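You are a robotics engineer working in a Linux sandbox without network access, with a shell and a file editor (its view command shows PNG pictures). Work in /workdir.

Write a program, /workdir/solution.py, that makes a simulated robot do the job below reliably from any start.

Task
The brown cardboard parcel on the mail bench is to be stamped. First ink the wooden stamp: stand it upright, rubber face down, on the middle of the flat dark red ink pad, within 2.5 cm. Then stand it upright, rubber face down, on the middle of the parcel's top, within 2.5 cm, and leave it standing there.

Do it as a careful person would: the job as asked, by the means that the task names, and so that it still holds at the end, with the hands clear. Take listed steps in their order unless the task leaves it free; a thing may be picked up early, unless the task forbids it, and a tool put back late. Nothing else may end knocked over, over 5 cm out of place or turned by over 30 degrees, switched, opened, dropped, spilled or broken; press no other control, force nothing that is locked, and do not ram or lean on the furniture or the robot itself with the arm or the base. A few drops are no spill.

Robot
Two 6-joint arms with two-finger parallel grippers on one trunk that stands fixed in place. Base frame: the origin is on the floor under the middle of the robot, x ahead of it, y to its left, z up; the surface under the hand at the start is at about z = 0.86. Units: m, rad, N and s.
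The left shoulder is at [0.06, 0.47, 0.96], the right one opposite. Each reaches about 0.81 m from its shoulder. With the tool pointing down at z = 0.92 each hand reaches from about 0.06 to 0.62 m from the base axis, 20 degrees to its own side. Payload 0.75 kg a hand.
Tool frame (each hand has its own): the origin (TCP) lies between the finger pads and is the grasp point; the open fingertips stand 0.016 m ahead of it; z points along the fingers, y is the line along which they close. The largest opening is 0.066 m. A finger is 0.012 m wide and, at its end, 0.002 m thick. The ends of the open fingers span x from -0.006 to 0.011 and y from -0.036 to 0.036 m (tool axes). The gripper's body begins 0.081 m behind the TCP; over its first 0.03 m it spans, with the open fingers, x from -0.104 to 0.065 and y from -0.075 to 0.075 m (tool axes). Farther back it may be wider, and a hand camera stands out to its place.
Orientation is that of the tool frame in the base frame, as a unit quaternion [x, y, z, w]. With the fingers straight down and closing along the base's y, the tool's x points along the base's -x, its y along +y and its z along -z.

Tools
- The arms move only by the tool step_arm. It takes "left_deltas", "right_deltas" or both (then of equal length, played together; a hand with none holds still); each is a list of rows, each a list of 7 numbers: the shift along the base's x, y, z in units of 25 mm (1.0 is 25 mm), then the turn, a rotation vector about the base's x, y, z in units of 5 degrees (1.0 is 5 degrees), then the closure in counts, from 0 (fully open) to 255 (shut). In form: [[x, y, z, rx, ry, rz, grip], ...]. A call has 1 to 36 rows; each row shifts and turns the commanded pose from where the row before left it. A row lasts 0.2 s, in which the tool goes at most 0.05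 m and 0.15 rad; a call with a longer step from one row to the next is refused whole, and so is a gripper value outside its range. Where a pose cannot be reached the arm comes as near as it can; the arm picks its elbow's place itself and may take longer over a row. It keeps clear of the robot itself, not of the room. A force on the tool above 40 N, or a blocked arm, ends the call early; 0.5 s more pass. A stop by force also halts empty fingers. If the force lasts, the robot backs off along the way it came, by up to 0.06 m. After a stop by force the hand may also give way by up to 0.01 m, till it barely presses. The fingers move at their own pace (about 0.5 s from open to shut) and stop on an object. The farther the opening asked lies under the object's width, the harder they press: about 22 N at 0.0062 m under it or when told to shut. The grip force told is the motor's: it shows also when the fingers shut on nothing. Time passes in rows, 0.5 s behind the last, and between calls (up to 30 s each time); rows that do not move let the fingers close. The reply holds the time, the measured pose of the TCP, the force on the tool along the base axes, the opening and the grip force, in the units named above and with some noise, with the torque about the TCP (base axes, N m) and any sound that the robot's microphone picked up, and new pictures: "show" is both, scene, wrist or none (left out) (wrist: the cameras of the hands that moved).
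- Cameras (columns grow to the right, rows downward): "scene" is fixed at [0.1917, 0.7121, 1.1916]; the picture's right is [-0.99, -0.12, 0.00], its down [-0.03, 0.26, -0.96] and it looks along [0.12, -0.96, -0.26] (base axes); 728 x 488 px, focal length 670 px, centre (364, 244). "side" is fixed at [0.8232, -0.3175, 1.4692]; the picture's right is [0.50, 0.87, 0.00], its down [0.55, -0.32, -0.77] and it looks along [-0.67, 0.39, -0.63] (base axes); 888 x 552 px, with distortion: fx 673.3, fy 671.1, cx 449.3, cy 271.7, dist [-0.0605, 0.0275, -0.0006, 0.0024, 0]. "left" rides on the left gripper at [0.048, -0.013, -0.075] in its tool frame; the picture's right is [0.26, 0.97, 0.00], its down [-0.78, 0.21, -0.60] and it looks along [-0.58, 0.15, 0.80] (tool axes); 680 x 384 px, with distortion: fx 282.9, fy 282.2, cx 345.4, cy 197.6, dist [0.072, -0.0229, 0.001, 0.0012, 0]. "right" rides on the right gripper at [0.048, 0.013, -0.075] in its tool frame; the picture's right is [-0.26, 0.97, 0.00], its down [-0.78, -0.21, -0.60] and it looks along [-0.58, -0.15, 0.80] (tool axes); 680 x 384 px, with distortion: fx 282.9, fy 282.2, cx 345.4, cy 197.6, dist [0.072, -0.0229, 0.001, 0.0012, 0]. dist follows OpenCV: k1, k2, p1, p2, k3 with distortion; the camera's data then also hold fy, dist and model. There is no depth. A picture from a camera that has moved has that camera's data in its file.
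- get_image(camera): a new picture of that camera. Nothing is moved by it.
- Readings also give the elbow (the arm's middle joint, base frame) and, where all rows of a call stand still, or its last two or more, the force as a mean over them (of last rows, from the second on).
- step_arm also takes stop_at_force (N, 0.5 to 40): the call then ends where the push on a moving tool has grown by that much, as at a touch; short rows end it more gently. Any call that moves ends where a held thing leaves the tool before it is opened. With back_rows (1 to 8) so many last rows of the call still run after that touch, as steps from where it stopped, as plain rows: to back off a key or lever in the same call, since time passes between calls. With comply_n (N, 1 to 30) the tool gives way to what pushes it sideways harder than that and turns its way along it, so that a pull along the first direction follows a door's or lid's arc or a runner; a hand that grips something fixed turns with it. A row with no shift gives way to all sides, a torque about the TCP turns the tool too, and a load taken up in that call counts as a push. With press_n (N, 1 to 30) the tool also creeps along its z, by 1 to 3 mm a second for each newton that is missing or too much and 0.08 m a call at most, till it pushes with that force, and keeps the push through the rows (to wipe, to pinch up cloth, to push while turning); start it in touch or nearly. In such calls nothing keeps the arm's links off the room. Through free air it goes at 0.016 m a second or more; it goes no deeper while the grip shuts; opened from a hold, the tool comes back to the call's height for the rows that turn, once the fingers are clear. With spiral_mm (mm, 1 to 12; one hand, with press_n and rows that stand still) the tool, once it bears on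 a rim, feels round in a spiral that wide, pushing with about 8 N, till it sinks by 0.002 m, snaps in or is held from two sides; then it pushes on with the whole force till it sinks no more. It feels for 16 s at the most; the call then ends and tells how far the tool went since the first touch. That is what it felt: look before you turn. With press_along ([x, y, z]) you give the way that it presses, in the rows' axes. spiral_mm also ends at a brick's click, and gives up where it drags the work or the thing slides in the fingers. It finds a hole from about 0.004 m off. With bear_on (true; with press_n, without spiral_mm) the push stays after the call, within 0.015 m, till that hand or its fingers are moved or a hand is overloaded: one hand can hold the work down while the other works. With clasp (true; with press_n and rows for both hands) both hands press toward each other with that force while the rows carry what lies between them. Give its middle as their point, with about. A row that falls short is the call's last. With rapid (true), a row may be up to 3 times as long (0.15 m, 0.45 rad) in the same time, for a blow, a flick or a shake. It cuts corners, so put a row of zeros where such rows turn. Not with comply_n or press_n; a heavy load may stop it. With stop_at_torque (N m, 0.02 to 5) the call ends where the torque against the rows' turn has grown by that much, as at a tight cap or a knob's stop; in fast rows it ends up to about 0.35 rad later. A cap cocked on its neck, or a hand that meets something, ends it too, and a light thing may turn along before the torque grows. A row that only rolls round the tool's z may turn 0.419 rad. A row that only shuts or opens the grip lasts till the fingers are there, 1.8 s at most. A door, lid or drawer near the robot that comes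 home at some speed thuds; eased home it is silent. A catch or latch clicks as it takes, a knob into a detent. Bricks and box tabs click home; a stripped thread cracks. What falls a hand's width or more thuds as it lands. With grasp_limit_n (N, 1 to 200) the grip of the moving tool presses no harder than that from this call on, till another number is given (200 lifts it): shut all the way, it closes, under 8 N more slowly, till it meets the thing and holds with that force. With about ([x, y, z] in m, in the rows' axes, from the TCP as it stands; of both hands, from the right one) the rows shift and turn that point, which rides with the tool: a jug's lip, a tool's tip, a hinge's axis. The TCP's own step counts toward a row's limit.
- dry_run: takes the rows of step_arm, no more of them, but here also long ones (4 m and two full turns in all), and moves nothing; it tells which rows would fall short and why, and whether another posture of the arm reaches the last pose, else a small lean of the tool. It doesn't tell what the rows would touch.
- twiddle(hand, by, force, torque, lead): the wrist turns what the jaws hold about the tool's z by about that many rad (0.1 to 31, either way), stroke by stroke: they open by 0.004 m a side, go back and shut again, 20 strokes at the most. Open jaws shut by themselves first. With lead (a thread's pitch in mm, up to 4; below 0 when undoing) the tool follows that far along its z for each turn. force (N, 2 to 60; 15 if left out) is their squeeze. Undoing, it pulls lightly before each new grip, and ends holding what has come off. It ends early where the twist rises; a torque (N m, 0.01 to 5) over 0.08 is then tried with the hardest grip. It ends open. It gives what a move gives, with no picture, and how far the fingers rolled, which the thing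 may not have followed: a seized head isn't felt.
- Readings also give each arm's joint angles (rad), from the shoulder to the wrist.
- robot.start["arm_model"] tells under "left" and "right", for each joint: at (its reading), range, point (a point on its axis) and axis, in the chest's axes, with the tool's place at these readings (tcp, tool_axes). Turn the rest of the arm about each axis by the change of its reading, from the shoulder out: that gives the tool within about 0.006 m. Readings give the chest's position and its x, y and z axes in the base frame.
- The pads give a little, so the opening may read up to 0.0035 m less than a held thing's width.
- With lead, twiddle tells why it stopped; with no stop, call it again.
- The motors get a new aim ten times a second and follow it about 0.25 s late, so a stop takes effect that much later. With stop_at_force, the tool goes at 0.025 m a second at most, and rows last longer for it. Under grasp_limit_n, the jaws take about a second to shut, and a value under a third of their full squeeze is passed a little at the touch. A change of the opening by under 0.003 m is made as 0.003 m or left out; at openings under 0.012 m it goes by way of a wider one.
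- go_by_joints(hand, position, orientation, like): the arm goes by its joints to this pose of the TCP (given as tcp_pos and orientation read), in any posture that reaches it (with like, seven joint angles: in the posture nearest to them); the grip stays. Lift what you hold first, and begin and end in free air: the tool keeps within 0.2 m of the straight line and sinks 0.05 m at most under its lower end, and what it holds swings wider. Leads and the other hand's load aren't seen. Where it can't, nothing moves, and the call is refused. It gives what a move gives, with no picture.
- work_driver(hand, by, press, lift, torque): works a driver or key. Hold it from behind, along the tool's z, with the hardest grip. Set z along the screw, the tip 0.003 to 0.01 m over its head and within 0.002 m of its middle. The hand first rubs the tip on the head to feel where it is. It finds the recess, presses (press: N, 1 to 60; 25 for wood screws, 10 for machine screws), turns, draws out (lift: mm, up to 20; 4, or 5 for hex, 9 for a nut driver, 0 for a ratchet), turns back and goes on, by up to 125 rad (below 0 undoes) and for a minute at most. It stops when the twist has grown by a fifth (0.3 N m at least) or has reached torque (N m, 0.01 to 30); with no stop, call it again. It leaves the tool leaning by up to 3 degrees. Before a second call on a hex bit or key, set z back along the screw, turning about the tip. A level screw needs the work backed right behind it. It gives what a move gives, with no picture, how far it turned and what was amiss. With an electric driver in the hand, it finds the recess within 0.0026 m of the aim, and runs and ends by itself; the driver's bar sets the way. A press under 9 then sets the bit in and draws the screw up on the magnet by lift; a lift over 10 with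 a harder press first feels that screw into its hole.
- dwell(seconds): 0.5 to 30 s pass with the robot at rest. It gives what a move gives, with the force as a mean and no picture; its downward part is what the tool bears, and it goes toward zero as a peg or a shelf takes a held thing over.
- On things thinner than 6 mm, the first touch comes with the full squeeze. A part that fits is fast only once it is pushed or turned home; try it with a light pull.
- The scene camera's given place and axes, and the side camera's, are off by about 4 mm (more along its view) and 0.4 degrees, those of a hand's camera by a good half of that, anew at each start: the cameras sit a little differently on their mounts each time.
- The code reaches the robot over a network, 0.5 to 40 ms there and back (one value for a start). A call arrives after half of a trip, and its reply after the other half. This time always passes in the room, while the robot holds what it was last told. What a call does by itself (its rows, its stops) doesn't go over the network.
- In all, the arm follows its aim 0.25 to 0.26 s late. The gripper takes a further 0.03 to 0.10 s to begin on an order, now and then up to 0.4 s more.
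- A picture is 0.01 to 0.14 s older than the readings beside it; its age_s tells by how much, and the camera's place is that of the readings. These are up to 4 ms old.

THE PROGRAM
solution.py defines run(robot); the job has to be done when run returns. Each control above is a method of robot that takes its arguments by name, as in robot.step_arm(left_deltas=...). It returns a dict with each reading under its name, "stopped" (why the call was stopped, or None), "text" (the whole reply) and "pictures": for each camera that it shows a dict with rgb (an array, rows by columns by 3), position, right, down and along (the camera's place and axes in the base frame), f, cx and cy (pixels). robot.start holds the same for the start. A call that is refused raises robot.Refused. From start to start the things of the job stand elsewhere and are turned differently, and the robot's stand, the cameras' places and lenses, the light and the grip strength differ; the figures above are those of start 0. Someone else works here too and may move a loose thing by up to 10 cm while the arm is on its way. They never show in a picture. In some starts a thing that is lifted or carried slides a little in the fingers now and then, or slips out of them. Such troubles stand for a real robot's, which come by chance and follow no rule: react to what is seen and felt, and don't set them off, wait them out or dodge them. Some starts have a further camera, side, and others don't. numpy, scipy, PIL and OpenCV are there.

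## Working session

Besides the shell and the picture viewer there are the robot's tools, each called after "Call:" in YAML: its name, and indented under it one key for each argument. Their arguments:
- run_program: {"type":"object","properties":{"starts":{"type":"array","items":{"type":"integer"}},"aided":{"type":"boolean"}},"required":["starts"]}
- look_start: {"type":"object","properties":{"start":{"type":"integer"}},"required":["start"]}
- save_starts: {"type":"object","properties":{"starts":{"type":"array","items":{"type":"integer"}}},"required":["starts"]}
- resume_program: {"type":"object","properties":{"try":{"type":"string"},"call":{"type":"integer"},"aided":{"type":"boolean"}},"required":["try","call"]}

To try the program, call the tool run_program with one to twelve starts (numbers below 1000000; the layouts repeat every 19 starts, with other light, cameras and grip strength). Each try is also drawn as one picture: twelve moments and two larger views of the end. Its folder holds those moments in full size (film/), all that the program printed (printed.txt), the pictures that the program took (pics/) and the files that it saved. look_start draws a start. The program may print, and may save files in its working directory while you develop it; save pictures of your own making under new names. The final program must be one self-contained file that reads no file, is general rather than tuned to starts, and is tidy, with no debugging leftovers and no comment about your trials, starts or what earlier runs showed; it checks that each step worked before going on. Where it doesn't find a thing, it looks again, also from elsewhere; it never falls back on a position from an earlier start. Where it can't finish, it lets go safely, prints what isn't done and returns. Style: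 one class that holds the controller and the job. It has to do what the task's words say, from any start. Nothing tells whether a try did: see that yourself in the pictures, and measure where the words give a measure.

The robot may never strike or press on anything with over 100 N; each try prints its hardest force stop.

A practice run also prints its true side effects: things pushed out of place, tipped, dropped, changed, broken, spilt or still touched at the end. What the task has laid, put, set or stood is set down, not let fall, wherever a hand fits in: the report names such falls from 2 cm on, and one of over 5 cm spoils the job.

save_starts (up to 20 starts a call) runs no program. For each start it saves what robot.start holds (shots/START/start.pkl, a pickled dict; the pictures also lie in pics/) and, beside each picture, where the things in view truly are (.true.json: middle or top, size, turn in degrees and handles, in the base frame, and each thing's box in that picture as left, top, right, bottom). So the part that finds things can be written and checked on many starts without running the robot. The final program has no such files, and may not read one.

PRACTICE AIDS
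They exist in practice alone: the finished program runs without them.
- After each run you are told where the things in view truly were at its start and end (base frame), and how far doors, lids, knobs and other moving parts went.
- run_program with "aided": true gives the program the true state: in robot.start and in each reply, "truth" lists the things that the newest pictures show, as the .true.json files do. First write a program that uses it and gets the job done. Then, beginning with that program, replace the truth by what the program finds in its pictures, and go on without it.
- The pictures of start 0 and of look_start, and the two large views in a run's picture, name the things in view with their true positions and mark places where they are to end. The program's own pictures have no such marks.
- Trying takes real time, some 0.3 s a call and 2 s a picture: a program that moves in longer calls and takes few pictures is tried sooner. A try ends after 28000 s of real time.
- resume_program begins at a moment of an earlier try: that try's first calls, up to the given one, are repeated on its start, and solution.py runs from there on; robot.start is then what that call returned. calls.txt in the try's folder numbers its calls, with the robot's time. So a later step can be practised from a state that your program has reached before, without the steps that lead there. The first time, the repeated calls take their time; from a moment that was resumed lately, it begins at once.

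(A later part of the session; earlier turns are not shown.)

View /workdir/tmp/o.png

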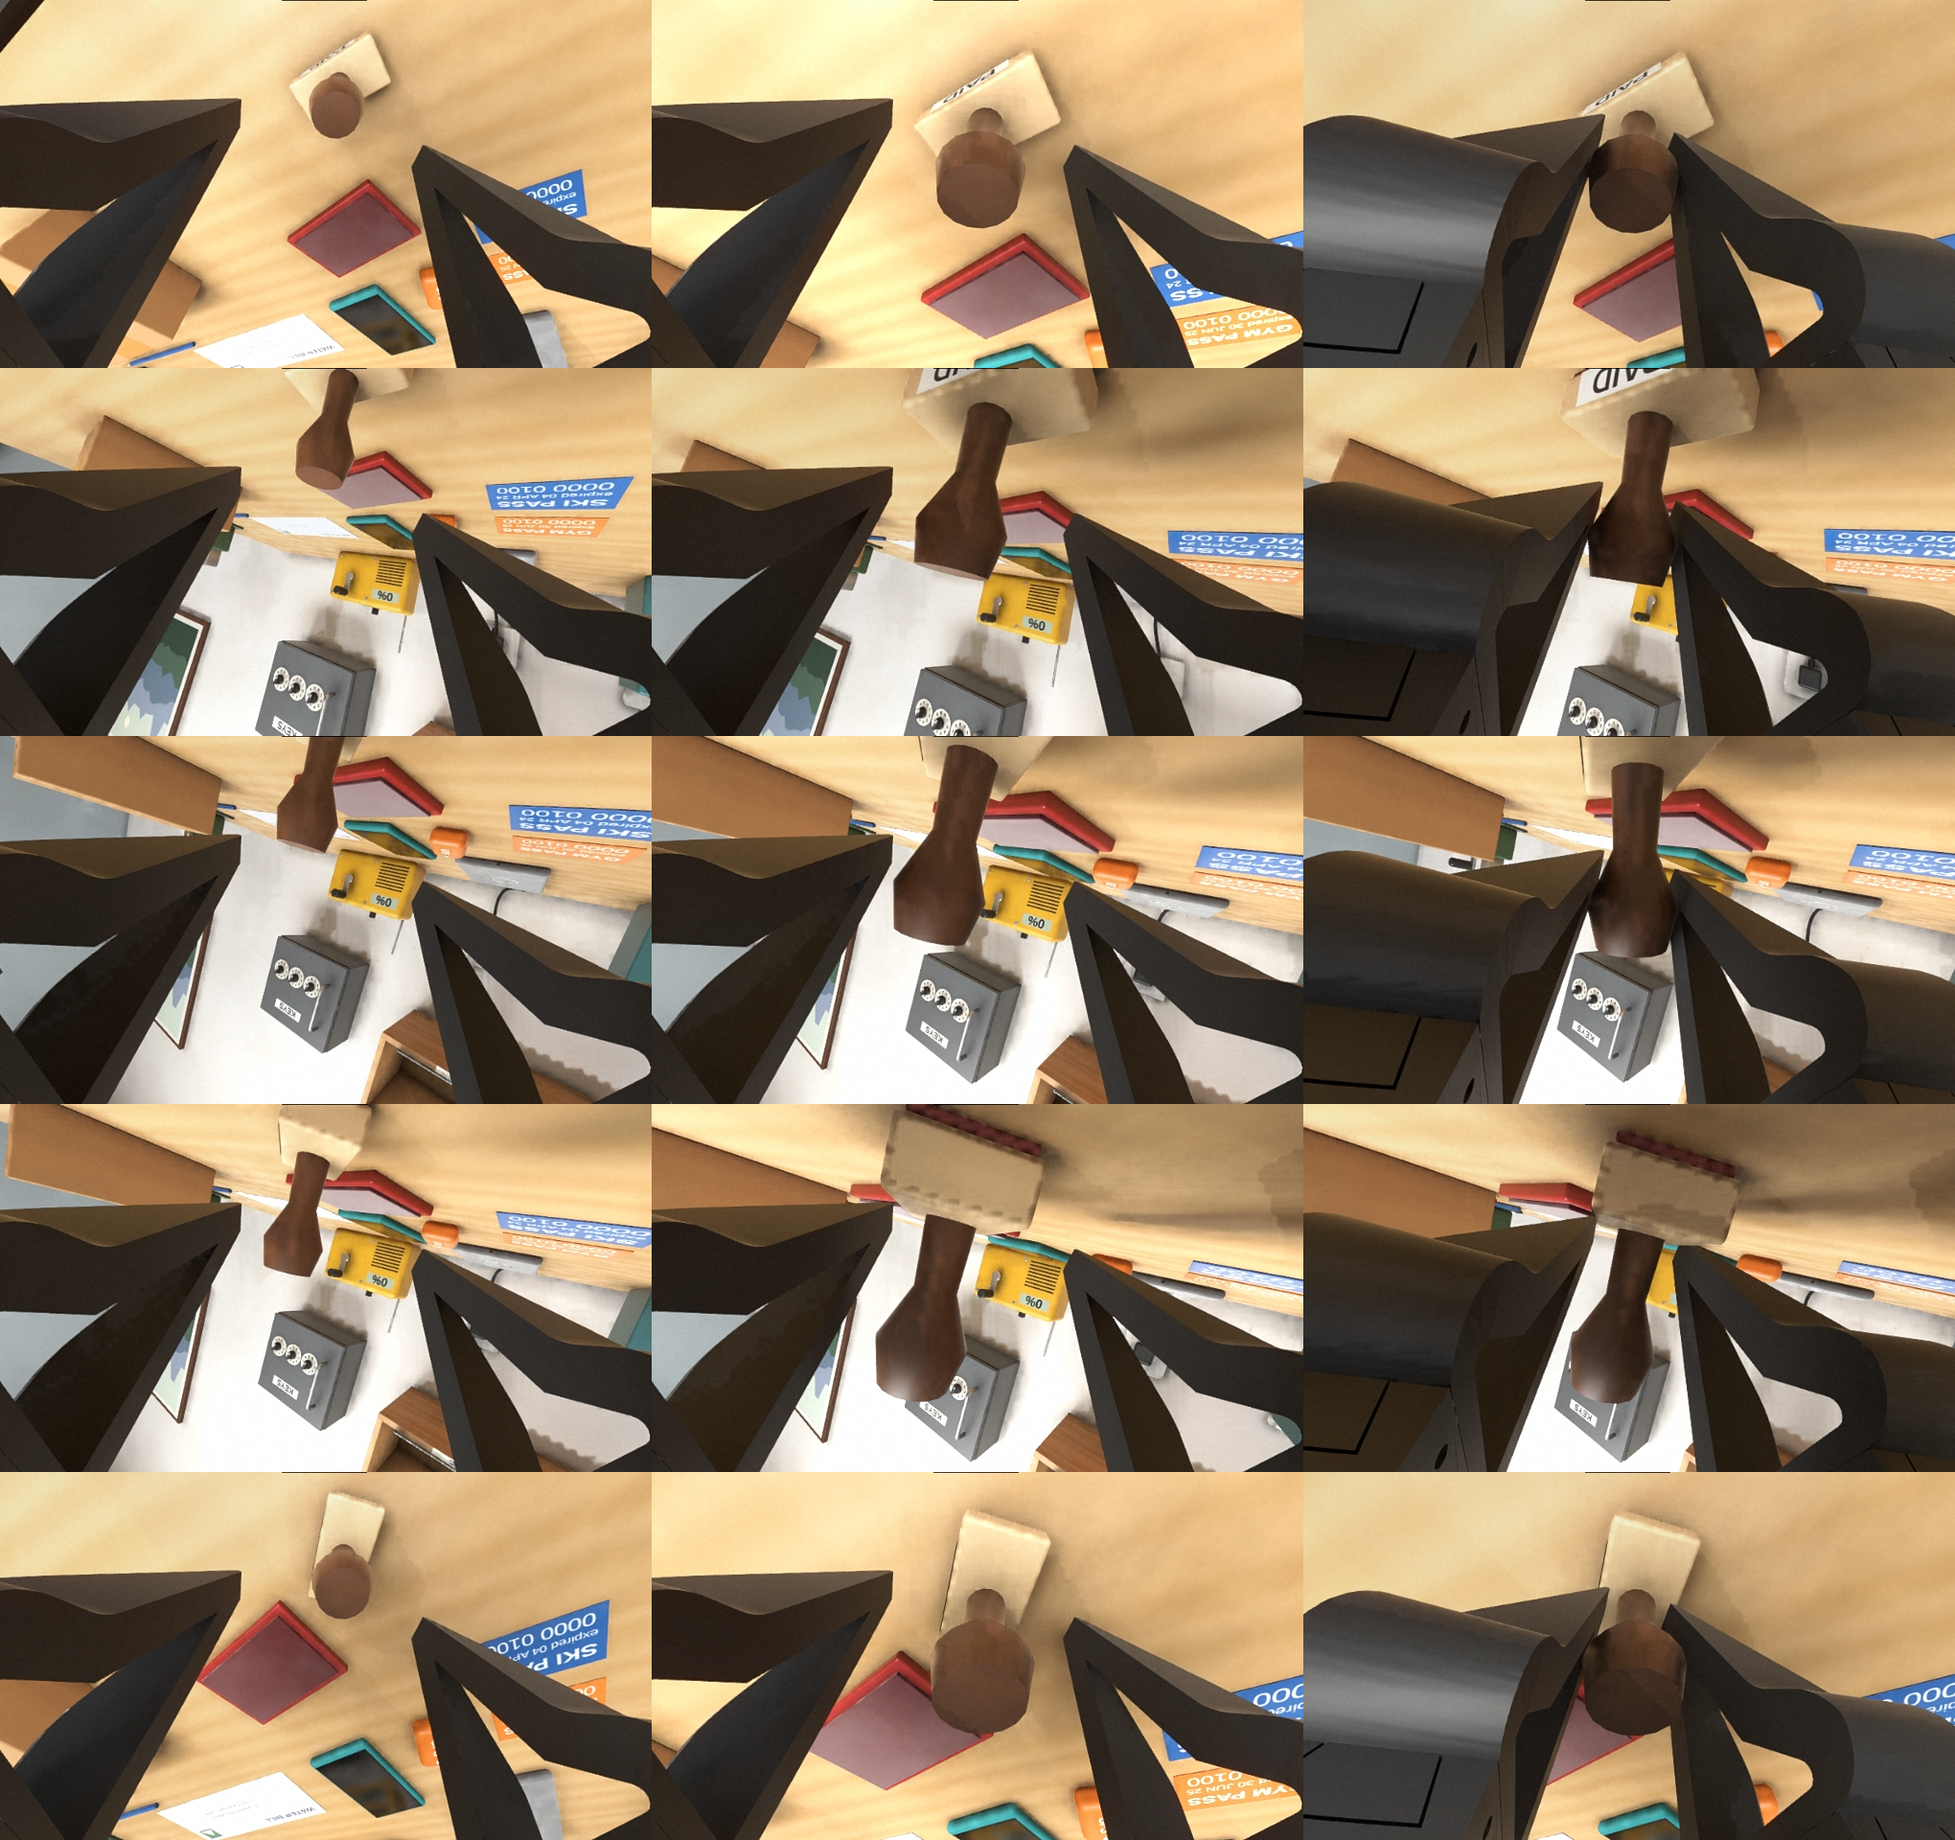

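Call:
save_starts:
  starts: [20,21,22,23,24,25,26,27,28,29,30,31,32,33,34,35,36,37,38,39]

```text
shots/20: start.pkl, pics/000_scene.true.json, pics/000_right.true.json, pics/000_left.true.json, pics/000_side.true.json
shots/21: start.pkl, pics/000_scene.true.json, pics/000_right.true.json, pics/000_left.true.json, pics/000_side.true.json
shots/22: start.pkl, pics/000_scene.true.json, pics/000_right.true.json, pics/000_left.true.json, pics/000_side.true.json
shots/23: start.pkl, pics/000_scene.true.json, pics/000_right.true.json, pics/000_left.true.json, pics/000_side.true.json
shots/24: start.pkl, pics/000_scene.true.json, pics/000_right.true.json, pics/000_left.true.json, pics/000_side.true.json
shots/25: start.pkl, pics/000_scene.true.json, pics/000_right.true.json, pics/000_left.true.json, pics/000_side.true.json
shots/26: start.pkl, pics/000_scene.true.json, pics/000_right.true.json, pics/000_left.true.json, pics/000_side.true.json
shots/27: start.pkl, pics/000_scene.true.json, pics/000_right.true.json, pics/000_left.true.json, pics/000_side.true.json
shots/28: start.pkl, pics/000_scene.true.json, pics/000_right.true.json, pics/000_left.true.json, pics/000_side.true.json
shots/29: start.pkl, pics/000_scene.true.json, pics/000_right.true.json, pics/000_left.true.json, pics/000_side.true.json
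shots/30: start.pkl, pics/000_scene.true.json, pics/000_right.true.json, pics/000_left.true.json, pics/000_side.true.json
shots/31: start.pkl, pics/000_scene.true.json, pics/000_right.true.json, pics/000_left.true.json, pics/000_side.true.json
shots/32: start.pkl, pics/000_scene.true.json, pics/000_right.true.json, pics/000_left.true.json, pics/000_side.true.json
shots/33: start.pkl, pics/000_scene.true.json, pics/000_right.true.json, pics/000_left.true.json, pics/000_side.true.json
shots/34: start.pkl, pics/000_scene.true.json, pics/000_right.true.json, pics/000_left.true.json, pics/000_side.true.json
shots/35: start.pkl, pics/000_scene.true.json, pics/000_right.true.json, pics/000_left.true.json, pics/000_side.true.json
shots/36: start.pkl, pics/000_scene.true.json, pics/000_right.true.json, pics/000_left.true.json, pics/000_side.true.json
shots/37: start.pkl, pics/000_scene.true.json, pics/000_right.true.json, pics/000_left.true.json, pics/000_side.true.json
shots/38: start.pkl, pics/000_scene.true.json, pics/000_right.true.json, pics/000_left.true.json, pics/000_side.true.json
shots/39: start.pkl, pics/000_scene.true.json, pics/000_right.true.json, pics/000_left.true.json, pics/000_side.true.json
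```

Call:
save_starts:
  starts: [40,41,42,43,44,45,46,47,48,49,50,51,52,53,54,55,56,57,58,59]

```text
shots/40: start.pkl, pics/000_scene.true.json, pics/000_right.true.json, pics/000_left.true.json, pics/000_side.true.json
shots/41: start.pkl, pics/000_scene.true.json, pics/000_right.true.json, pics/000_left.true.json, pics/000_side.true.json
shots/42: start.pkl, pics/000_scene.true.json, pics/000_right.true.json, pics/000_left.true.json, pics/000_side.true.json
shots/43: start.pkl, pics/000_scene.true.json, pics/000_right.true.json, pics/000_left.true.json, pics/000_side.true.json
shots/44: start.pkl, pics/000_scene.true.json, pics/000_right.true.json, pics/000_left.true.json, pics/000_side.true.json
shots/45: start.pkl, pics/000_scene.true.json, pics/000_right.true.json, pics/000_left.true.json, pics/000_side.true.json
shots/46: start.pkl, pics/000_scene.true.json, pics/000_right.true.json, pics/000_left.true.json, pics/000_side.true.json
shots/47: start.pkl, pics/000_scene.true.json, pics/000_right.true.json, pics/000_left.true.json, pics/000_side.true.json
shots/48: start.pkl, pics/000_scene.true.json, pics/000_right.true.json, pics/000_left.true.json, pics/000_side.true.json
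shots/49: start.pkl, pics/000_scene.true.json, pics/000_right.true.json, pics/000_left.true.json, pics/000_side.true.json
shots/50: start.pkl, pics/000_scene.true.json, pics/000_right.true.json, pics/000_left.true.json, pics/000_side.true.json
shots/51: start.pkl, pics/000_scene.true.json, pics/000_right.true.json, pics/000_left.true.json, pics/000_side.true.json
shots/52: start.pkl, pics/000_scene.true.json, pics/000_right.true.json, pics/000_left.true.json, pics/000_side.true.json
shots/53: start.pkl, pics/000_scene.true.json, pics/000_right.true.json, pics/000_left.true.json, pics/000_side.true.json
shots/54: start.pkl, pics/000_scene.true.json, pics/000_right.true.json, pics/000_left.true.json, pics/000_side.true.json
shots/55: start.pkl, pics/000_scene.true.json, pics/000_right.true.json, pics/000_left.true.json, pics/000_side.true.json
shots/56: start.pkl, pics/000_scene.true.json, pics/000_right.true.json, pics/000_left.true.json, pics/000_side.true.json
shots/57: start.pkl, pics/000_scene.true.json, pics/000_right.true.json, pics/000_left.true.json, pics/000_side.true.json
shots/58: start.pkl, pics/000_scene.true.json, pics/000_right.true.json, pics/000_left.true.json, pics/000_side.true.json
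shots/59: start.pkl, pics/000_scene.true.json, pics/000_right.true.json, pics/000_left.true.json, pics/000_side.true.json
```

Call:
save_starts:
  starts: [60,61,62,63,64,65,66,67,68,69,70,71,72,73,74,75,76,77,78,79]

```text
shots/60: start.pkl, pics/000_scene.true.json, pics/000_right.true.json, pics/000_left.true.json, pics/000_side.true.json
shots/61: start.pkl, pics/000_scene.true.json, pics/000_right.true.json, pics/000_left.true.json, pics/000_side.true.json
shots/62: start.pkl, pics/000_scene.true.json, pics/000_right.true.json, pics/000_left.true.json, pics/000_side.true.json
shots/63: start.pkl, pics/000_scene.true.json, pics/000_right.true.json, pics/000_left.true.json, pics/000_side.true.json
shots/64: start.pkl, pics/000_scene.true.json, pics/000_right.true.json, pics/000_left.true.json, pics/000_side.true.json
shots/65: start.pkl, pics/000_scene.true.json, pics/000_right.true.json, pics/000_left.true.json, pics/000_side.true.json
shots/66: start.pkl, pics/000_scene.true.json, pics/000_right.true.json, pics/000_left.true.json, pics/000_side.true.json
shots/67: start.pkl, pics/000_scene.true.json, pics/000_right.true.json, pics/000_left.true.json, pics/000_side.true.json
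shots/68: start.pkl, pics/000_scene.true.json, pics/000_right.true.json, pics/000_left.true.json, pics/000_side.true.json
shots/69: start.pkl, pics/000_scene.true.json, pics/000_right.true.json, pics/000_left.true.json, pics/000_side.true.json
shots/70: start.pkl, pics/000_scene.true.json, pics/000_right.true.json, pics/000_left.true.json, pics/000_side.true.json
shots/71: start.pkl, pics/000_scene.true.json, pics/000_right.true.json, pics/000_left.true.json, pics/000_side.true.json
shots/72: start.pkl, pics/000_scene.true.json, pics/000_right.true.json, pics/000_left.true.json, pics/000_side.true.json
shots/73: start.pkl, pics/000_scene.true.json, pics/000_right.true.json, pics/000_left.true.json, pics/000_side.true.json
shots/74: start.pkl, pics/000_scene.true.json, pics/000_right.true.json, pics/000_left.true.json, pics/000_side.true.json
shots/75: start.pkl, pics/000_scene.true.json, pics/000_right.true.json, pics/000_left.true.json, pics/000_side.true.json
shots/76: start.pkl, pics/000_scene.true.json, pics/000_right.true.json, pics/000_left.true.json, pics/000_side.true.json
shots/77: start.pkl, pics/000_scene.true.json, pics/000_right.true.json, pics/000_left.true.json, pics/000_side.true.json
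shots/78: start.pkl, pics/000_scene.true.json, pics/000_right.true.json, pics/000_left.true.json, pics/000_side.true.json
shots/79: start.pkl, pics/000_scene.true.json, pics/000_right.true.json, pics/000_left.true.json, pics/000_side.true.json
```

```bash
cd /workdir; cat > exp2.py <<'E'
import pickle, numpy as np, cv2
from scipy.spatial.transform import Rotation
HANDS=('left','right')
class Job:
    def __init__(s,robot):
        s.robot=robot; s.reply=robot.start; s.LOG=[]; s.T={}; s.tag='start'
        s.sh={}; s.cmd={}; s.grip={h:0 for h in HANDS}
        for h in HANDS:
            m=robot.start['arm_model'][h]; P=np.array(m['point'])
            s.sh[h]=P[1]+robot.start['chest position']
            s.L=(np.linalg.norm(P[3]-P[1]),np.linalg.norm(P[5]-P[3]),np.linalg.norm(P[5]-m['tcp']))
            s.cmd[h]=s.measured(h)
        s.note(robot.start)
    def note(s,r):
        for t in r.get('truth',[]): s.T[t['name']]=t
        q=dict(r); q['truth']=[t for t in r.get('truth',[]) if t['name'] in('paid stamp','ink pad','parcel')]
        s.LOG.append((s.tag,q))
    def radial(s,h,p): return np.arctan2(p[1]-s.sh[h][1],p[0]-s.sh[h][0])
    def rot(s,h,v): return Rotation.from_euler('ZXY',[s.radial(h,v)+v[3],v[4],np.pi-v[5]])
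    def measured(s,h):
        p=np.array(s.reply[h+'_tcp_pos']); R=Rotation.from_quat(s.reply[h+'_orientation'])
        a,b,c=(Rotation.from_euler('z',-s.radial(h,p))*R*Rotation.from_euler('y',np.pi)).as_euler('ZXY')
        return np.r_[p,a,b,-c]
    def joints(s,h,v):
        R=s.rot(h,v).as_matrix(); w=v[:3]-s.L[2]*R[:,2]-s.sh[h]
        d=np.linalg.norm(w); az=np.arctan2(w[1],w[0]); el=np.arctan2(w[2],np.hypot(w[0],w[1]))
        low=np.arccos(np.clip((d*d+s.L[1]**2-s.L[0]**2)/(2*d*s.L[1]),-1,1))
        F=Rotation.from_euler('ZY',[az,np.pi/2-(el-low)]).as_matrix()
        M=F.T@R
        return d,np.arctan2(M[1,2],M[0,2]),np.arccos(np.clip(M[2,2],-1,1)),np.arctan2(M[2,1],-M[2,0])
    def dodge(s,h,v):
        v=np.array(v,float); side=-1 if h=='left' else 1
        for _ in range(90):
            d,a,b,c=s.joints(h,v)
            if b>0.35 and abs(a)<2.5: break
            v[3]+=side*0.01
        return v
    def pose(s,h,p,tilt,swing=0,roll=0): return s.dodge(h,np.r_[p,swing,roll,tilt])
    def move(s,h,*goals,v=0.025,hold=2,grip=None,show='none',**k):
        if grip is not None: s.grip[h]=grip
        path=[s.cmd[h]]
        for g in goals:
            a=path[-1]; n=int(max(1,np.ceil(np.linalg.norm(g[:3]-a[:3])/v),np.ceil((np.abs(g[3:]-a[3:]).sum()+abs(s.radial(h,g)-s.radial(h,a)))/0.1)))
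            path+=[s.dodge(h,a+(g-a)*i/n) for i in range(1,n+1)]
        rows=[list((b[:3]-a[:3])/0.025)+list(np.degrees((s.rot(h,b)*s.rot(h,a).inv()).as_rotvec())/5)+[s.grip[h]] for a,b in zip(path,path[1:])]+[[0]*6+[s.grip[h]]]*hold
        for i in range(0,len(rows),36):
            r=s.robot.step_arm(**{h+'_deltas':rows[i:i+36]},show=show if i+36>=len(rows) else 'none',**k)
            s.reply=r; s.note(r)
            ex=[x for x in r['text'].split('\n') if not x.startswith(('clock','left_','right_','chest','left joints allow','right joints allow','stops so far'))]
            if ex: print('!!',r['clock'],ex)
            if r['stopped'] or any('out of reach' in x for x in r):
                s.cmd[h]=s.measured(h); return False
        s.cmd[h]=path[-1]; return True
    def settle(s,h,p,n=4,tol=0.002):
        for _ in range(n):
            e=p-s.measured(h)[:3]
            if np.linalg.norm(e)<tol: break
            s.move(h,s.cmd[h]+np.r_[e,0,0,0],hold=1)
    def look(s,tag,cams):
        s.tag=tag
        for c in cams:
            r=s.robot.get_image(camera=c); s.note({**s.reply,**r})
        s.tag=''; s.say(tag,s.act)
    def say(s,tag,h):
        t=s.T['paid stamp']; m=s.measured(h)
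        print(f"{s.reply['clock']:6.1f} {tag:9s} {h:5s} tcp",np.round(m[:3],4),'ang',np.round(np.degrees(m[3:])),'lag',np.round((m-s.cmd[h])[:3]*1000,1),'open',s.reply[h+'_opening'],'| stamp-tcp',np.round((np.array(t['centre'])-m[:3])*1000),t['yaw'],t['tilt'],'| stamp',t['centre'],'pad',s.T['ink pad']['centre'][:2],'parcel',s.T['parcel']['centre'][:2],'q',s.reply[h+'_joint angles'][4:])
    def at(s,n):
        t=s.T[n]; return np.r_[t['centre'][:2],t['foot_top_z'][0 if n=='paid stamp' else 1]]
    def plan(s,a,b):
        best=None
        for h in HANDS:
            for t in np.radians(np.arange(10,72,4)):
                if all(s.joints(h,s.pose(h,p+[0,0,0.09],t))[0]<0.598 for p in(a,b)):
                    if best is None or t<best[1]: best=(h,t)
                    break
        return best or ('left',np.radians(70))
    def park(s,h):
        c=s.cmd[h].copy(); c[2]=max(c[2],1.08)
        s.move(h,c,s.pose(h,s.sh[h]+[0.2,-0.1*np.sign(s.sh[h][1]),0.17],0))
    def spot(s,h,p,maxd=0.5):
        d=p[:2]-s.sh[h][:2]; n=np.linalg.norm(d); r=min(n-0.13,maxd)
        look=np.arctan2(n-r+0.05,1.21-p[2])
        c=s.cmd[h].copy(); c[2]=max(c[2],1.08)
        s.move(h,c,s.pose(h,np.r_[s.sh[h][:2]+d/n*r,1.14],look-np.radians(20)))
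    def leg(s,name):
        a,b=s.at('paid stamp'),s.at(name); h,t=s.plan(a,b); o=HANDS[h=='left']; s.act=h
        print('== leg',name,h,np.degrees(t))
        s.park(o)
        for k in range(3):
            a=s.at('paid stamp'); g=s.pose(h,a+[0,0,0.058],t); ax=s.rot(h,g).apply([0,0,1])
            c=s.cmd[h].copy(); c[2]=max(c[2],1.05)
            pre=s.dodge(h,g-np.r_[ax*0.075,0,0,0]); up=pre.copy(); up[2]=1.05
            s.move(h,c,up,pre); s.look('pre',[h,'scene','side'])
            if np.linalg.norm(s.at('paid stamp')-a)<0.01: break
        s.move(h,s.dodge(h,g-np.r_[ax*0.035,0,0,0]),v=0.012); s.look('near',[h])
        s.move(h,g,v=0.012); s.settle(h,g[:3]); s.look('at',[h])
        s.move(h,s.cmd[h],grip=255,hold=4); s.say('shut',h)
        c=s.cmd[h].copy(); c[2]=b[2]+0.058+0.04
        if not s.move(h,c): return False
        s.look('lift',[h,'side'])
        if name=='parcel': s.spot(o,b,0.42)
        for k in range(3):
            b=s.at(name)
            ok=s.move(h,s.pose(h,b+[0,0,0.058+0.04],t),v=0.02)
            s.look('hover',[h,o,'scene','side'])
            if s.reply[h+'_opening']<0.012: return False
            if np.linalg.norm(s.at(name)-b)<0.01: break
        s.move(h,s.pose(h,b+[0,0,0.058+0.008],t),v=0.008)
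        for k in range(12):
            z=s.measured(h)[2]; s.move(h,s.cmd[h]-[0,0,0.004,0,0,0],hold=1)
            dz=z-s.measured(h)[2]
            print('     step',round(dz*1000,1),s.reply[h+'_force'],round(s.measured(h)[2]-b[2],4))
            if dz<0.0012: break
        s.look('down',[h])
        s.move(h,s.cmd[h]+[0,0,0.004,0,0,0],hold=1)
        s.move(h,s.cmd[h],grip=0,hold=3); s.say('open',h)
        ax=s.rot(h,s.cmd[h]).apply([0,0,1])
        s.move(h,s.dodge(h,s.cmd[h]+np.r_[-ax*0.06+[0,0,0.025],0,0,0]),v=0.012)
        s.look('back',[h,o,'scene','side'])
        print('RESULT',name,np.round((s.at('paid stamp')-s.at(name))*1000),s.T['paid stamp']['tilt'])
        return True
def run(robot):
    j=Job(robot); j.act='left'
    try:
        for name in('ink pad','parcel'):
            for k in range(3):
                if j.leg(name): break
                j.move(j.act,j.cmd[j.act],hold=4); j.look('dropped',['left','right','scene','side'])
                j.move(j.act,j.cmd[j.act]+[0,0,0.05,0,0,0],grip=0)
                if j.T['paid stamp']['tilt']>20:
                    for h in HANDS:
                        j.park(HANDS[h=='left']); j.spot(h,j.at('paid stamp')); j.look('lying',[h,'scene','side'])
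                    return
        j.park('left'); j.park('right'); j.look('end',['scene','side'])
    finally:
        pickle.dump(j.LOG,open('log.pkl','wb'))
E
cp exp2.py solution.py; df -h /workdir | tail -1
```

```text
/dev/vda        252G  2.2G   79G   3% /
```

Call:
run_program:
  starts: [0,3,12]
  aided: true

```text
start 0: the program ran to its end; ended at 58 s after 60 calls; force stops 0; side effects: paid stamp tipped; paid stamp was dropped, not set down; paid stamp was let fall 8 cm into its place; picture: runs/007_start0/film.png
truly, at the start (base frame, m): paid stamp middle [0.331, 0.174, 0.896], turned -90.0 degrees; ink pad middle [0.467, 0.11, 0.866], turned -77.0 degrees; parcel middle [0.381, -0.154, 0.895], turned 5.0 degrees; plastic card middle [0.515, 0.26, 0.861], turned -90.0 degrees; stationery drawer middle [0.386, 0.195, 0.735], slid to 0.0 (shut 0.0, open 0.336); dog tracker middle [0.58, 0.16, 0.87], turned -10.0 degrees; colored pencil middle [0.52, -0.3, 0.864], turned -90.0 degrees; gadget drawer middle [0.386, -0.215, 0.735], slid to 0.0 (shut 0.0, open 0.336); nickel coin middle [0.509, 0.37, 0.861], turned 123.0 degrees; plastic card middle [0.59, 0.26, 0.861], turned -91.0 degrees; colored pencil middle [0.56, -0.3, 0.864], turned -90.0 degrees; letter middle [0.63, -0.13, 0.861], turned -88.0 degrees; phone middle [0.63, 0.07, 0.865], turned -82.0 degrees; dime coin middle [0.51, 0.426, 0.861], turned 68.0 degrees
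truly, at the end (base frame, m): paid stamp middle [0.388, 0.103, 0.877], turned -89.0 degrees; ink pad middle [0.47, 0.107, 0.866], turned -77.0 degrees; parcel middle [0.381, -0.154, 0.895], turned 5.0 degrees; dog tracker middle [0.58, 0.16, 0.87], turned -10.0 degrees; phone middle [0.63, 0.07, 0.865], turned -82.0 degrees; plastic card middle [0.515, 0.26, 0.861], turned -90.0 degrees; plastic card middle [0.59, 0.26, 0.861], turned -91.0 degrees; nickel coin middle [0.509, 0.37, 0.861], turned 123.0 degrees; letter middle [0.63, -0.13, 0.861], turned -88.0 degrees; charging pad middle [0.77, 0.2, 0.866], turned -90.0 degrees; dime coin middle [0.51, 0.426, 0.861], turned 68.0 degrees; penny coin middle [0.577, 0.426, 0.861], turned 119.0 degrees; weather radio crank middle [0.778, -0.09, 0.952], turned to 0.0 degrees (shut 0.0, open 360.0); quarter coin middle [0.512, 0.459, 0.861], turned -90.0 degrees; weather radio switch middle [0.84, -0.03, 0.993], slid to 0.0 (shut 0.0, open 0.032); quarter coin middle [0.574, 0.464, 0.861], turned 1.0 degrees
truly, parts that move: stationery drawer slides from 0 (shut) to 336 (open) mm: 0 at the start, 0 to 0 on the way, 0 at the end; gadget drawer slides from 0 (shut) to 336 (open) mm: 0 at the start, 0 to 0 on the way, 0 at the end; pencil sharpener crank turns from 0 (shut) to 360 (open) degrees: 0 at the start, 0 to 0 on the way, 0 at the end; weather radio crank turns from 0 (shut) to 360 (open) degrees: 0 at the start, 0 to 0 on the way, 0 at the end; weather radio switch slides from 0 (shut) to 32 (open) mm: 0 at the start, 0 to 0 on the way, 0 at the end
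q [0.017, 1.216, -0.016]
  30.5 back      left  tcp [0.4582 0.1182 0.9881] ang [-0. -1.  7.] lag [ -1.    1.3 -22. ] open 0.0653 | stamp-tcp [  8.  -6. -80.] -85.0 0 | stamp [0.466, 0.112, 0.908] pad [0.468, 0.109] parcel [0.381, -0.154] q [0.017, 1.443, -0.016]
RESULT ink pad [-2.  3.  0.] 0
== leg parcel right 42.0
  40.7 pre       right tcp [0.437  0.0641 0.9883] ang [ 1.  1. 42.] lag [-0.3 -6.7  2.6] open 0.0659 | stamp-tcp [ 29.  48. -80.] -85.0 0 | stamp [0.466, 0.112, 0.908] pad [0.468, 0.109] parcel [0.381, -0.154] q [0.042, 0.731, -0.035]
  42.6 near      right tcp [0.4519 0.0869 0.9553] ang [ 1.  1. 42.] lag [-0.7 -5.9 -0.7] open 0.0659 | stamp-tcp [ 14.  25. -47.] -85.0 0 | stamp [0.466, 0.112, 0.908] pad [0.468, 0.109] parcel [0.381, -0.154] q [0.04, 0.742, -0.037]
  45.1 at        right tcp [0.4664 0.1104 0.9302] ang [ 1.  1. 42.] lag [ 0.4 -7.1 -2.2] open 0.0659 | stamp-tcp [ -0.   2. -22.] -85.0 0 | stamp [0.466, 0.112, 0.908] pad [0.468, 0.109] parcel [0.381, -0.154] q [0.035, 0.806, -0.03]
  47.0 shut      right tcp [0.4658 0.1117 0.9306] ang [ 1.  1. 42.] lag [-0.2 -5.8 -1.8] open 0.025 | stamp-tcp [  7.  -2. -21.] -84.0 7 | stamp [0.473, 0.11, 0.91] pad [0.469, 0.108] parcel [0.381, -0.154] q [0.033, 0.812, -0.031]
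!! 48.4 ['right hand out of reach, approached as far as the arm can: row 3 (row 3: the arm is stretched; short by 0.01 m and 0.0 rad)']
  49.9 dropped   right tcp [0.4658 0.1122 0.9872] ang [ 1.  1. 41.] lag [-0.1  0.2  1.8] open 0.025 | stamp-tcp [  4.  -4. -22.] -83.0 7 | stamp [0.47, 0.108, 0.965] pad [0.469, 0.108] parcel [0.381, -0.154] q [0.026, 1.107, -0.021]
!! 51.3 ['right hand out of reach, approached as far as the arm can: row 1 (row 1: the arm is stretched; short by 0.009 m and 0.0 rad)']
!! 52.0 ['right hand out of reach, approached as far as the arm can: row 1 (row 1: the arm is stretched; short by 0.02 m and 0.0 rad)']
  54.7 lying     right tcp [0.4642 0.1106 0.9886] ang [ 1.  1. 41.] lag [0.  0.  0.7] open 0.0659 | stamp-tcp [ -76.   -8. -112.] -89.0 96 | stamp [0.388, 0.103, 0.877] pad [0.47, 0.107] parcel [0.381, -0.154] q [0.028, 1.126, -0.021]
!! 58.3 ['right hand out of reach, approached as far as the arm can: row 1 (row 1: the arm is stretched; short by 0.021 m and 0.0 rad)']
  58.3 lying     right tcp [0.4637 0.1103 0.9894] ang [ 1.  1. 40.] lag [0. 0. 0.] open 0.0659 | stamp-tcp [ -76.   -7. -112.] -89.0 96 | stamp [0.388, 0.103, 0.877] pad [0.47, 0.107] parcel [0.381, -0.154] q [0.028, 1.133, -0.021]

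start 3: the program ran to its end; ended at 70 s after 79 calls; force stops 0; side effects: paid stamp tipped; paid stamp was dropped, not set down; paid stamp was let fall 8 cm into its place; picture: runs/007_start3/film.png
truly, at the start (base frame, m): paid stamp middle [0.479, -0.062, 0.896], turned -90.0 degrees; ink pad middle [0.364, 0.151, 0.866], turned 135.0 degrees; parcel middle [0.395, -0.243, 0.895], turned -106.0 degrees; plastic card middle [0.515, 0.16, 0.861], turned -90.0 degrees; colored pencil middle [0.52, -0.4, 0.864], turned -90.0 degrees; dog tracker middle [0.58, 0.06, 0.87], turned -10.0 degrees; nickel coin middle [0.509, 0.27, 0.861], turned 123.0 degrees; letter middle [0.63, -0.23, 0.861], turned -88.0 degrees; colored pencil middle [0.56, -0.4, 0.864], turned -90.0 degrees; plastic card middle [0.59, 0.16, 0.861], turned -91.0 degrees; phone middle [0.63, -0.03, 0.865], turned -82.0 degrees; dime coin middle [0.51, 0.326, 0.861], turned 68.0 degrees; quarter coin middle [0.512, 0.359, 0.861], turned -90.0 degrees; pencil sharpener crank middle [0.57, -0.51, 0.952], turned to 0.0 degrees (shut 0.0, open 360.0)
truly, at the end (base frame, m): paid stamp middle [0.283, 0.092, 0.876], turned -50.0 degrees; ink pad middle [0.365, 0.15, 0.866], turned 136.0 degrees; parcel middle [0.395, -0.243, 0.895], turned -106.0 degrees; plastic card middle [0.515, 0.16, 0.861], turned -90.0 degrees; nickel coin middle [0.509, 0.27, 0.861], turned 123.0 degrees; plastic card middle [0.59, 0.16, 0.861], turned -91.0 degrees; dime coin middle [0.51, 0.326, 0.861], turned 68.0 degrees; dog tracker middle [0.58, 0.06, 0.87], turned -10.0 degrees; stationery drawer middle [0.386, 0.095, 0.735], slid to 0.0 (shut 0.0, open 0.336); quarter coin middle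 [0.512, 0.359, 0.861], turned -90.0 degrees; penny coin middle [0.577, 0.326, 0.861], turned 119.0 degrees; quarter coin middle [0.515, 0.407, 0.861], turned 67.0 degrees; quarter coin middle [0.574, 0.364, 0.861], turned 1.0 degrees; phone middle [0.63, -0.03, 0.865], turned -82.0 degrees; penny coin middle [0.577, 0.408, 0.861], turned 45.0 degrees; alkaline battery middle [0.527, 0.524, 0.867], turned -101.0 degrees
truly, parts that move: pencil sharpener crank turns from 0 (shut) to 360 (open) degrees: 0 at the start, 0 to 0 on the way, 0 at the end; weather radio crank turns from 0 (shut) to 360 (open) degrees: 0 at the start, 0 to 0 on the way, 0 at the end; weather radio switch slides from 0 (shut) to 32 (open) mm: 0 at the start, 0 to 0 on the way, 0 at the end; stationery drawer slides from 0 (shut) to 336 (open) mm: 0 at the start, 0 to 0 on the way, 0 at the end; coin counter clear button slides from 0 (shut) to 2 (open) mm: -0 at the start, -0 to -0 on the way, -0 at the end
243] q [0.026, 1.201, -0.017]
!! 51.7 ['right hand out of reach, approached as far as the arm can: row 1 (row 1: the arm is stretched; short by 0.014 m and 0.0 rad)']
== leg parcel right 38.0
!! 53.7 ['right hand out of reach, approached as far as the arm can: row 1 (row 1: the arm is stretched; short by 0.019 m and 0.0 rad)']
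  53.7 pre       right tcp [0.3622 0.1515 1.0073] ang [ 1.  0. 37.] lag [0. 0. 0.] open 0.066 | stamp-tcp [  1.   2. -99.] -86.0 0 | stamp [0.363, 0.153, 0.908] pad [0.365, 0.151] parcel [0.395, -0.243] q [0.016, 1.255, -0.01]
  55.8 near      right tcp [0.353  0.1325 0.9355] ang [ 0.  0. 36.] lag [ -0.6  -1.1 -22.1] open 0.066 | stamp-tcp [ 10.  20. -27.] -86.0 0 | stamp [0.363, 0.153, 0.908] pad [0.365, 0.151] parcel [0.395, -0.243] q [0.009, 0.826, -0.009]
  58.2 at        right tcp [0.3623 0.1536 0.9296] ang [ 0.  0. 38.] lag [-2.6 -1.6  1.4] open 0.066 | stamp-tcp [  1.  -1. -22.] -86.0 0 | stamp [0.363, 0.153, 0.908] pad [0.365, 0.151] parcel [0.395, -0.243] q [0.007, 0.841, -0.009]
  60.0 shut      right tcp [0.3633 0.1541 0.9294] ang [ 0.  0. 38.] lag [-1.6 -1.1  1.2] open 0.026 | stamp-tcp [  1.  -1. -21.] -86.0 1 | stamp [0.364, 0.153, 0.908] pad [0.365, 0.15] parcel [0.395, -0.243] q [0.003, 0.845, -0.003]
!! 61.3 ['right hand out of reach, approached as far as the arm can: row 4 (row 4: the arm is stretched; short by 0.025 m and 0.0 rad)']
  62.8 dropped   right tcp [0.3629 0.1548 1.004 ] ang [ 0.  0. 38.] lag [0.  0.  0.4] open 0.026 | stamp-tcp [  1.  -1. -21.] -86.0 1 | stamp [0.364, 0.154, 0.983] pad [0.365, 0.15] parcel [0.395, -0.243] q [0.003, 1.187, -0.003]
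!! 63.7 ['right hand out of reach, approached as far as the arm can: row 1 (row 1: the arm is stretched; short by 0.013 m and 0.0 rad)']
!! 64.4 ['right hand out of reach, approached as far as the arm can: row 1 (row 1: the arm is stretched; short by 0.021 m and 0.0 rad)']
  66.9 lying     right tcp [0.3624 0.1535 0.9981] ang [ 0.  0. 37.] lag [0. 0. 0.] open 0.066 | stamp-tcp [ -79.  -62. -122.] -50.0 91 | stamp [0.283, 0.092, 0.876] pad [0.365, 0.15] parcel [0.395, -0.243] q [0.003, 1.187, -0.003]
!! 70.3 ['right hand out of reach, approached as far as the arm can: row 1 (row 1: the arm is stretched; short by 0.016 m and 0.0 rad)']
  70.3 lying     right tcp [0.3623 0.1533 1.0007] ang [ 0.  0. 38.] lag [0. 0. 0.] open 0.066 | stamp-tcp [ -79.  -61. -125.] -50.0 91 | stamp [0.283, 0.092, 0.876] pad [0.365, 0.15] parcel [0.395, -0.243] q [0.003, 1.192, -0.003]

start 12: the program ran to its end; ended at 65 s after 72 calls; force stops 0; side effects: paid stamp tipped; picture: runs/007_start12/film.png
truly, at the start (base frame, m): paid stamp middle [0.452, 0.016, 0.896], turned -90.0 degrees; ink pad middle [0.409, 0.236, 0.866], turned -9.0 degrees; parcel middle [0.39, -0.226, 0.895], turned -1.0 degrees; plastic card middle [0.515, 0.26, 0.861], turned -90.0 degrees; colored pencil middle [0.52, -0.3, 0.864], turned -90.0 degrees; stationery drawer middle [0.386, 0.195, 0.735], slid to 0.0 (shut 0.0, open 0.336); dog tracker middle [0.58, 0.16, 0.87], turned -10.0 degrees; colored pencil middle [0.56, -0.3, 0.864], turned -90.0 degrees; nickel coin middle [0.509, 0.37, 0.861], turned 123.0 degrees; plastic card middle [0.59, 0.26, 0.861], turned -91.0 degrees; letter middle [0.63, -0.13, 0.861], turned -88.0 degrees; phone middle [0.63, 0.07, 0.865], turned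 -82.0 degrees; pencil sharpener crank middle [0.57, -0.41, 0.952], turned to 0.0 degrees (shut 0.0, open 360.0)
truly, at the end (base frame, m): paid stamp middle [0.458, 0.264, 0.882], turned -34.0 degrees; ink pad middle [0.412, 0.234, 0.866], turned -9.0 degrees; parcel middle [0.39, -0.226, 0.895], turned -1.0 degrees; colored pencil middle [0.52, -0.3, 0.864], turned -90.0 degrees; colored pencil middle [0.56, -0.3, 0.864], turned -90.0 degrees; pencil sharpener crank middle [0.57, -0.41, 0.952], turned to 0.0 degrees (shut 0.0, open 360.0); letter middle [0.63, -0.13, 0.861], turned -88.0 degrees; weather radio crank middle [0.778, -0.09, 0.952], turned to 0.0 degrees (shut 0.0, open 360.0); phone middle [0.63, 0.07, 0.865], turned -82.0 degrees
truly, parts that move: stationery drawer slides from 0 (shut) to 336 (open) mm: 0 at the start, 0 to 0 on the way, 0 at the end; pencil sharpener crank turns from 0 (shut) to 360 (open) degrees: 0 at the start, 0 to 0 on the way, 0 at the end; weather radio crank turns from 0 (shut) to 360 (open) degrees: 0 at the start, 0 to 0 on the way, 0 at the end; weather radio switch slides from 0 (shut) to 32 (open) mm: 0 at the start, 0 to 0 on the way, 0 at the end; coin counter clear button slides from 0 (shut) to 2 (open) mm: -0 at the start, -0 to -0 on the way, -0 at the end; coin counter count button slides from 0 (shut) to 2 (open) mm: -0 at the start, -0 to -0 on the way, -0 at the end; gadget drawer slides from 0 (shut) to 336 (open) mm: 0 at the start, 0 to 0 on the way, 0 at the end
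l [0.39, -0.226] q [2.29, 0.71, -2.63]
  39.7 near      left  tcp [0.3862 0.2643 0.943 ] ang [-15.  -0.  70.] lag [-5.   3.7  1. ] open 0.0659 | stamp-tcp [ 27. -28. -35.] -75.0 0 | stamp [0.413, 0.236, 0.908] pad [0.409, 0.236] parcel [0.39, -0.226] q [2.405, 0.737, -2.731]
  44.9 at        left  tcp [0.4116 0.2356 0.927 ] ang [-15.  -1.  69.] lag [ -5.5   2.4 -10.5] open 0.0659 | stamp-tcp [  8.  -1. -18.] -74.0 6 | stamp [0.42, 0.235, 0.909] pad [0.412, 0.234] parcel [0.39, -0.226] q [2.447, 0.723, -2.749]
  46.8 shut      left  tcp [0.4122 0.2359 0.9287] ang [-15.  -1.  69.] lag [-4.9  2.7 -8.8] open 0.0 | stamp-tcp [ 46.  28. -47.] -34.0 107 | stamp [0.458, 0.264, 0.882] pad [0.412, 0.234] parcel [0.39, -0.226] q [2.44, 0.728, -2.742]
  48.5 lift      left  tcp [0.416  0.2363 1.0164] ang [-15.  -1.  69.] lag [ -1.1   3.1 -11.6] open 0.0 | stamp-tcp [  42.   28. -134.] -34.0 107 | stamp [0.458, 0.264, 0.882] pad [0.412, 0.234] parcel [0.39, -0.226] q [2.004, 0.489, -2.218]
  56.0 hover     left  tcp [ 0.3883 -0.2242  1.0212] ang [-0.  0. 70.] lag [-1.7  1.8 -6.8] open 0.0 | stamp-tcp [  70.  488. -139.] -34.0 107 | stamp [0.458, 0.264, 0.882] pad [0.412, 0.234] parcel [0.39, -0.226] q [0.0, 0.391, -0.005]
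  57.5 dropped   left  tcp [ 0.3882 -0.2244  1.0216] ang [ 0.  0. 70.] lag [-1.8  1.6 -6.4] open 0.0 | stamp-tcp [  70.  488. -140.] -34.0 107 | stamp [0.458, 0.264, 0.882] pad [0.412, 0.234] parcel [0.39, -0.226] q [0.0, 0.391, -0.005]
!! 58.7 ['left hand out of reach, approached as far as the arm can: row 3 (row 3: the arm is stretched; short by 0.01 m and 0.0 rad)']
!! 61.3 ['left hand out of reach, approached as far as the arm can: row 1 (row 1: the arm is stretched; short by 0.016 m and 0.0 rad)']
  61.3 lying     left  tcp [ 0.389  -0.2255  1.0505] ang [-0.  0. 69.] lag [0. 0. 0.] open 0.066 | stamp-tcp [  69.  490. -168.] -34.0 107 | stamp [0.458, 0.264, 0.882] pad [0.412, 0.234] parcel [0.39, -0.226] q [0.0, 0.609, -0.002]
!! 62.0 ['left hand out of reach, approached as far as the arm can: row 1 (row 1: the arm is stretched; short by 0.008 m and 0.0 rad)']
!! 65.0 ['right hand out of reach, approached as far as the arm can: row 12 (row 12: the arm would meet the other arm; short by 0.014 m and 0.017 rad)']
  65.0 lying     left  tcp [ 0.3881 -0.2243  1.0516] ang [ 0.  0. 68.] lag [-0.3  0.4  4.4] open 0.066 | stamp-tcp [  70.  488. -170.] -34.0 107 | stamp [0.458, 0.264, 0.882] pad [0.412, 0.234] parcel [0.39, -0.226] q [0.002, 0.621, -0.002]
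```

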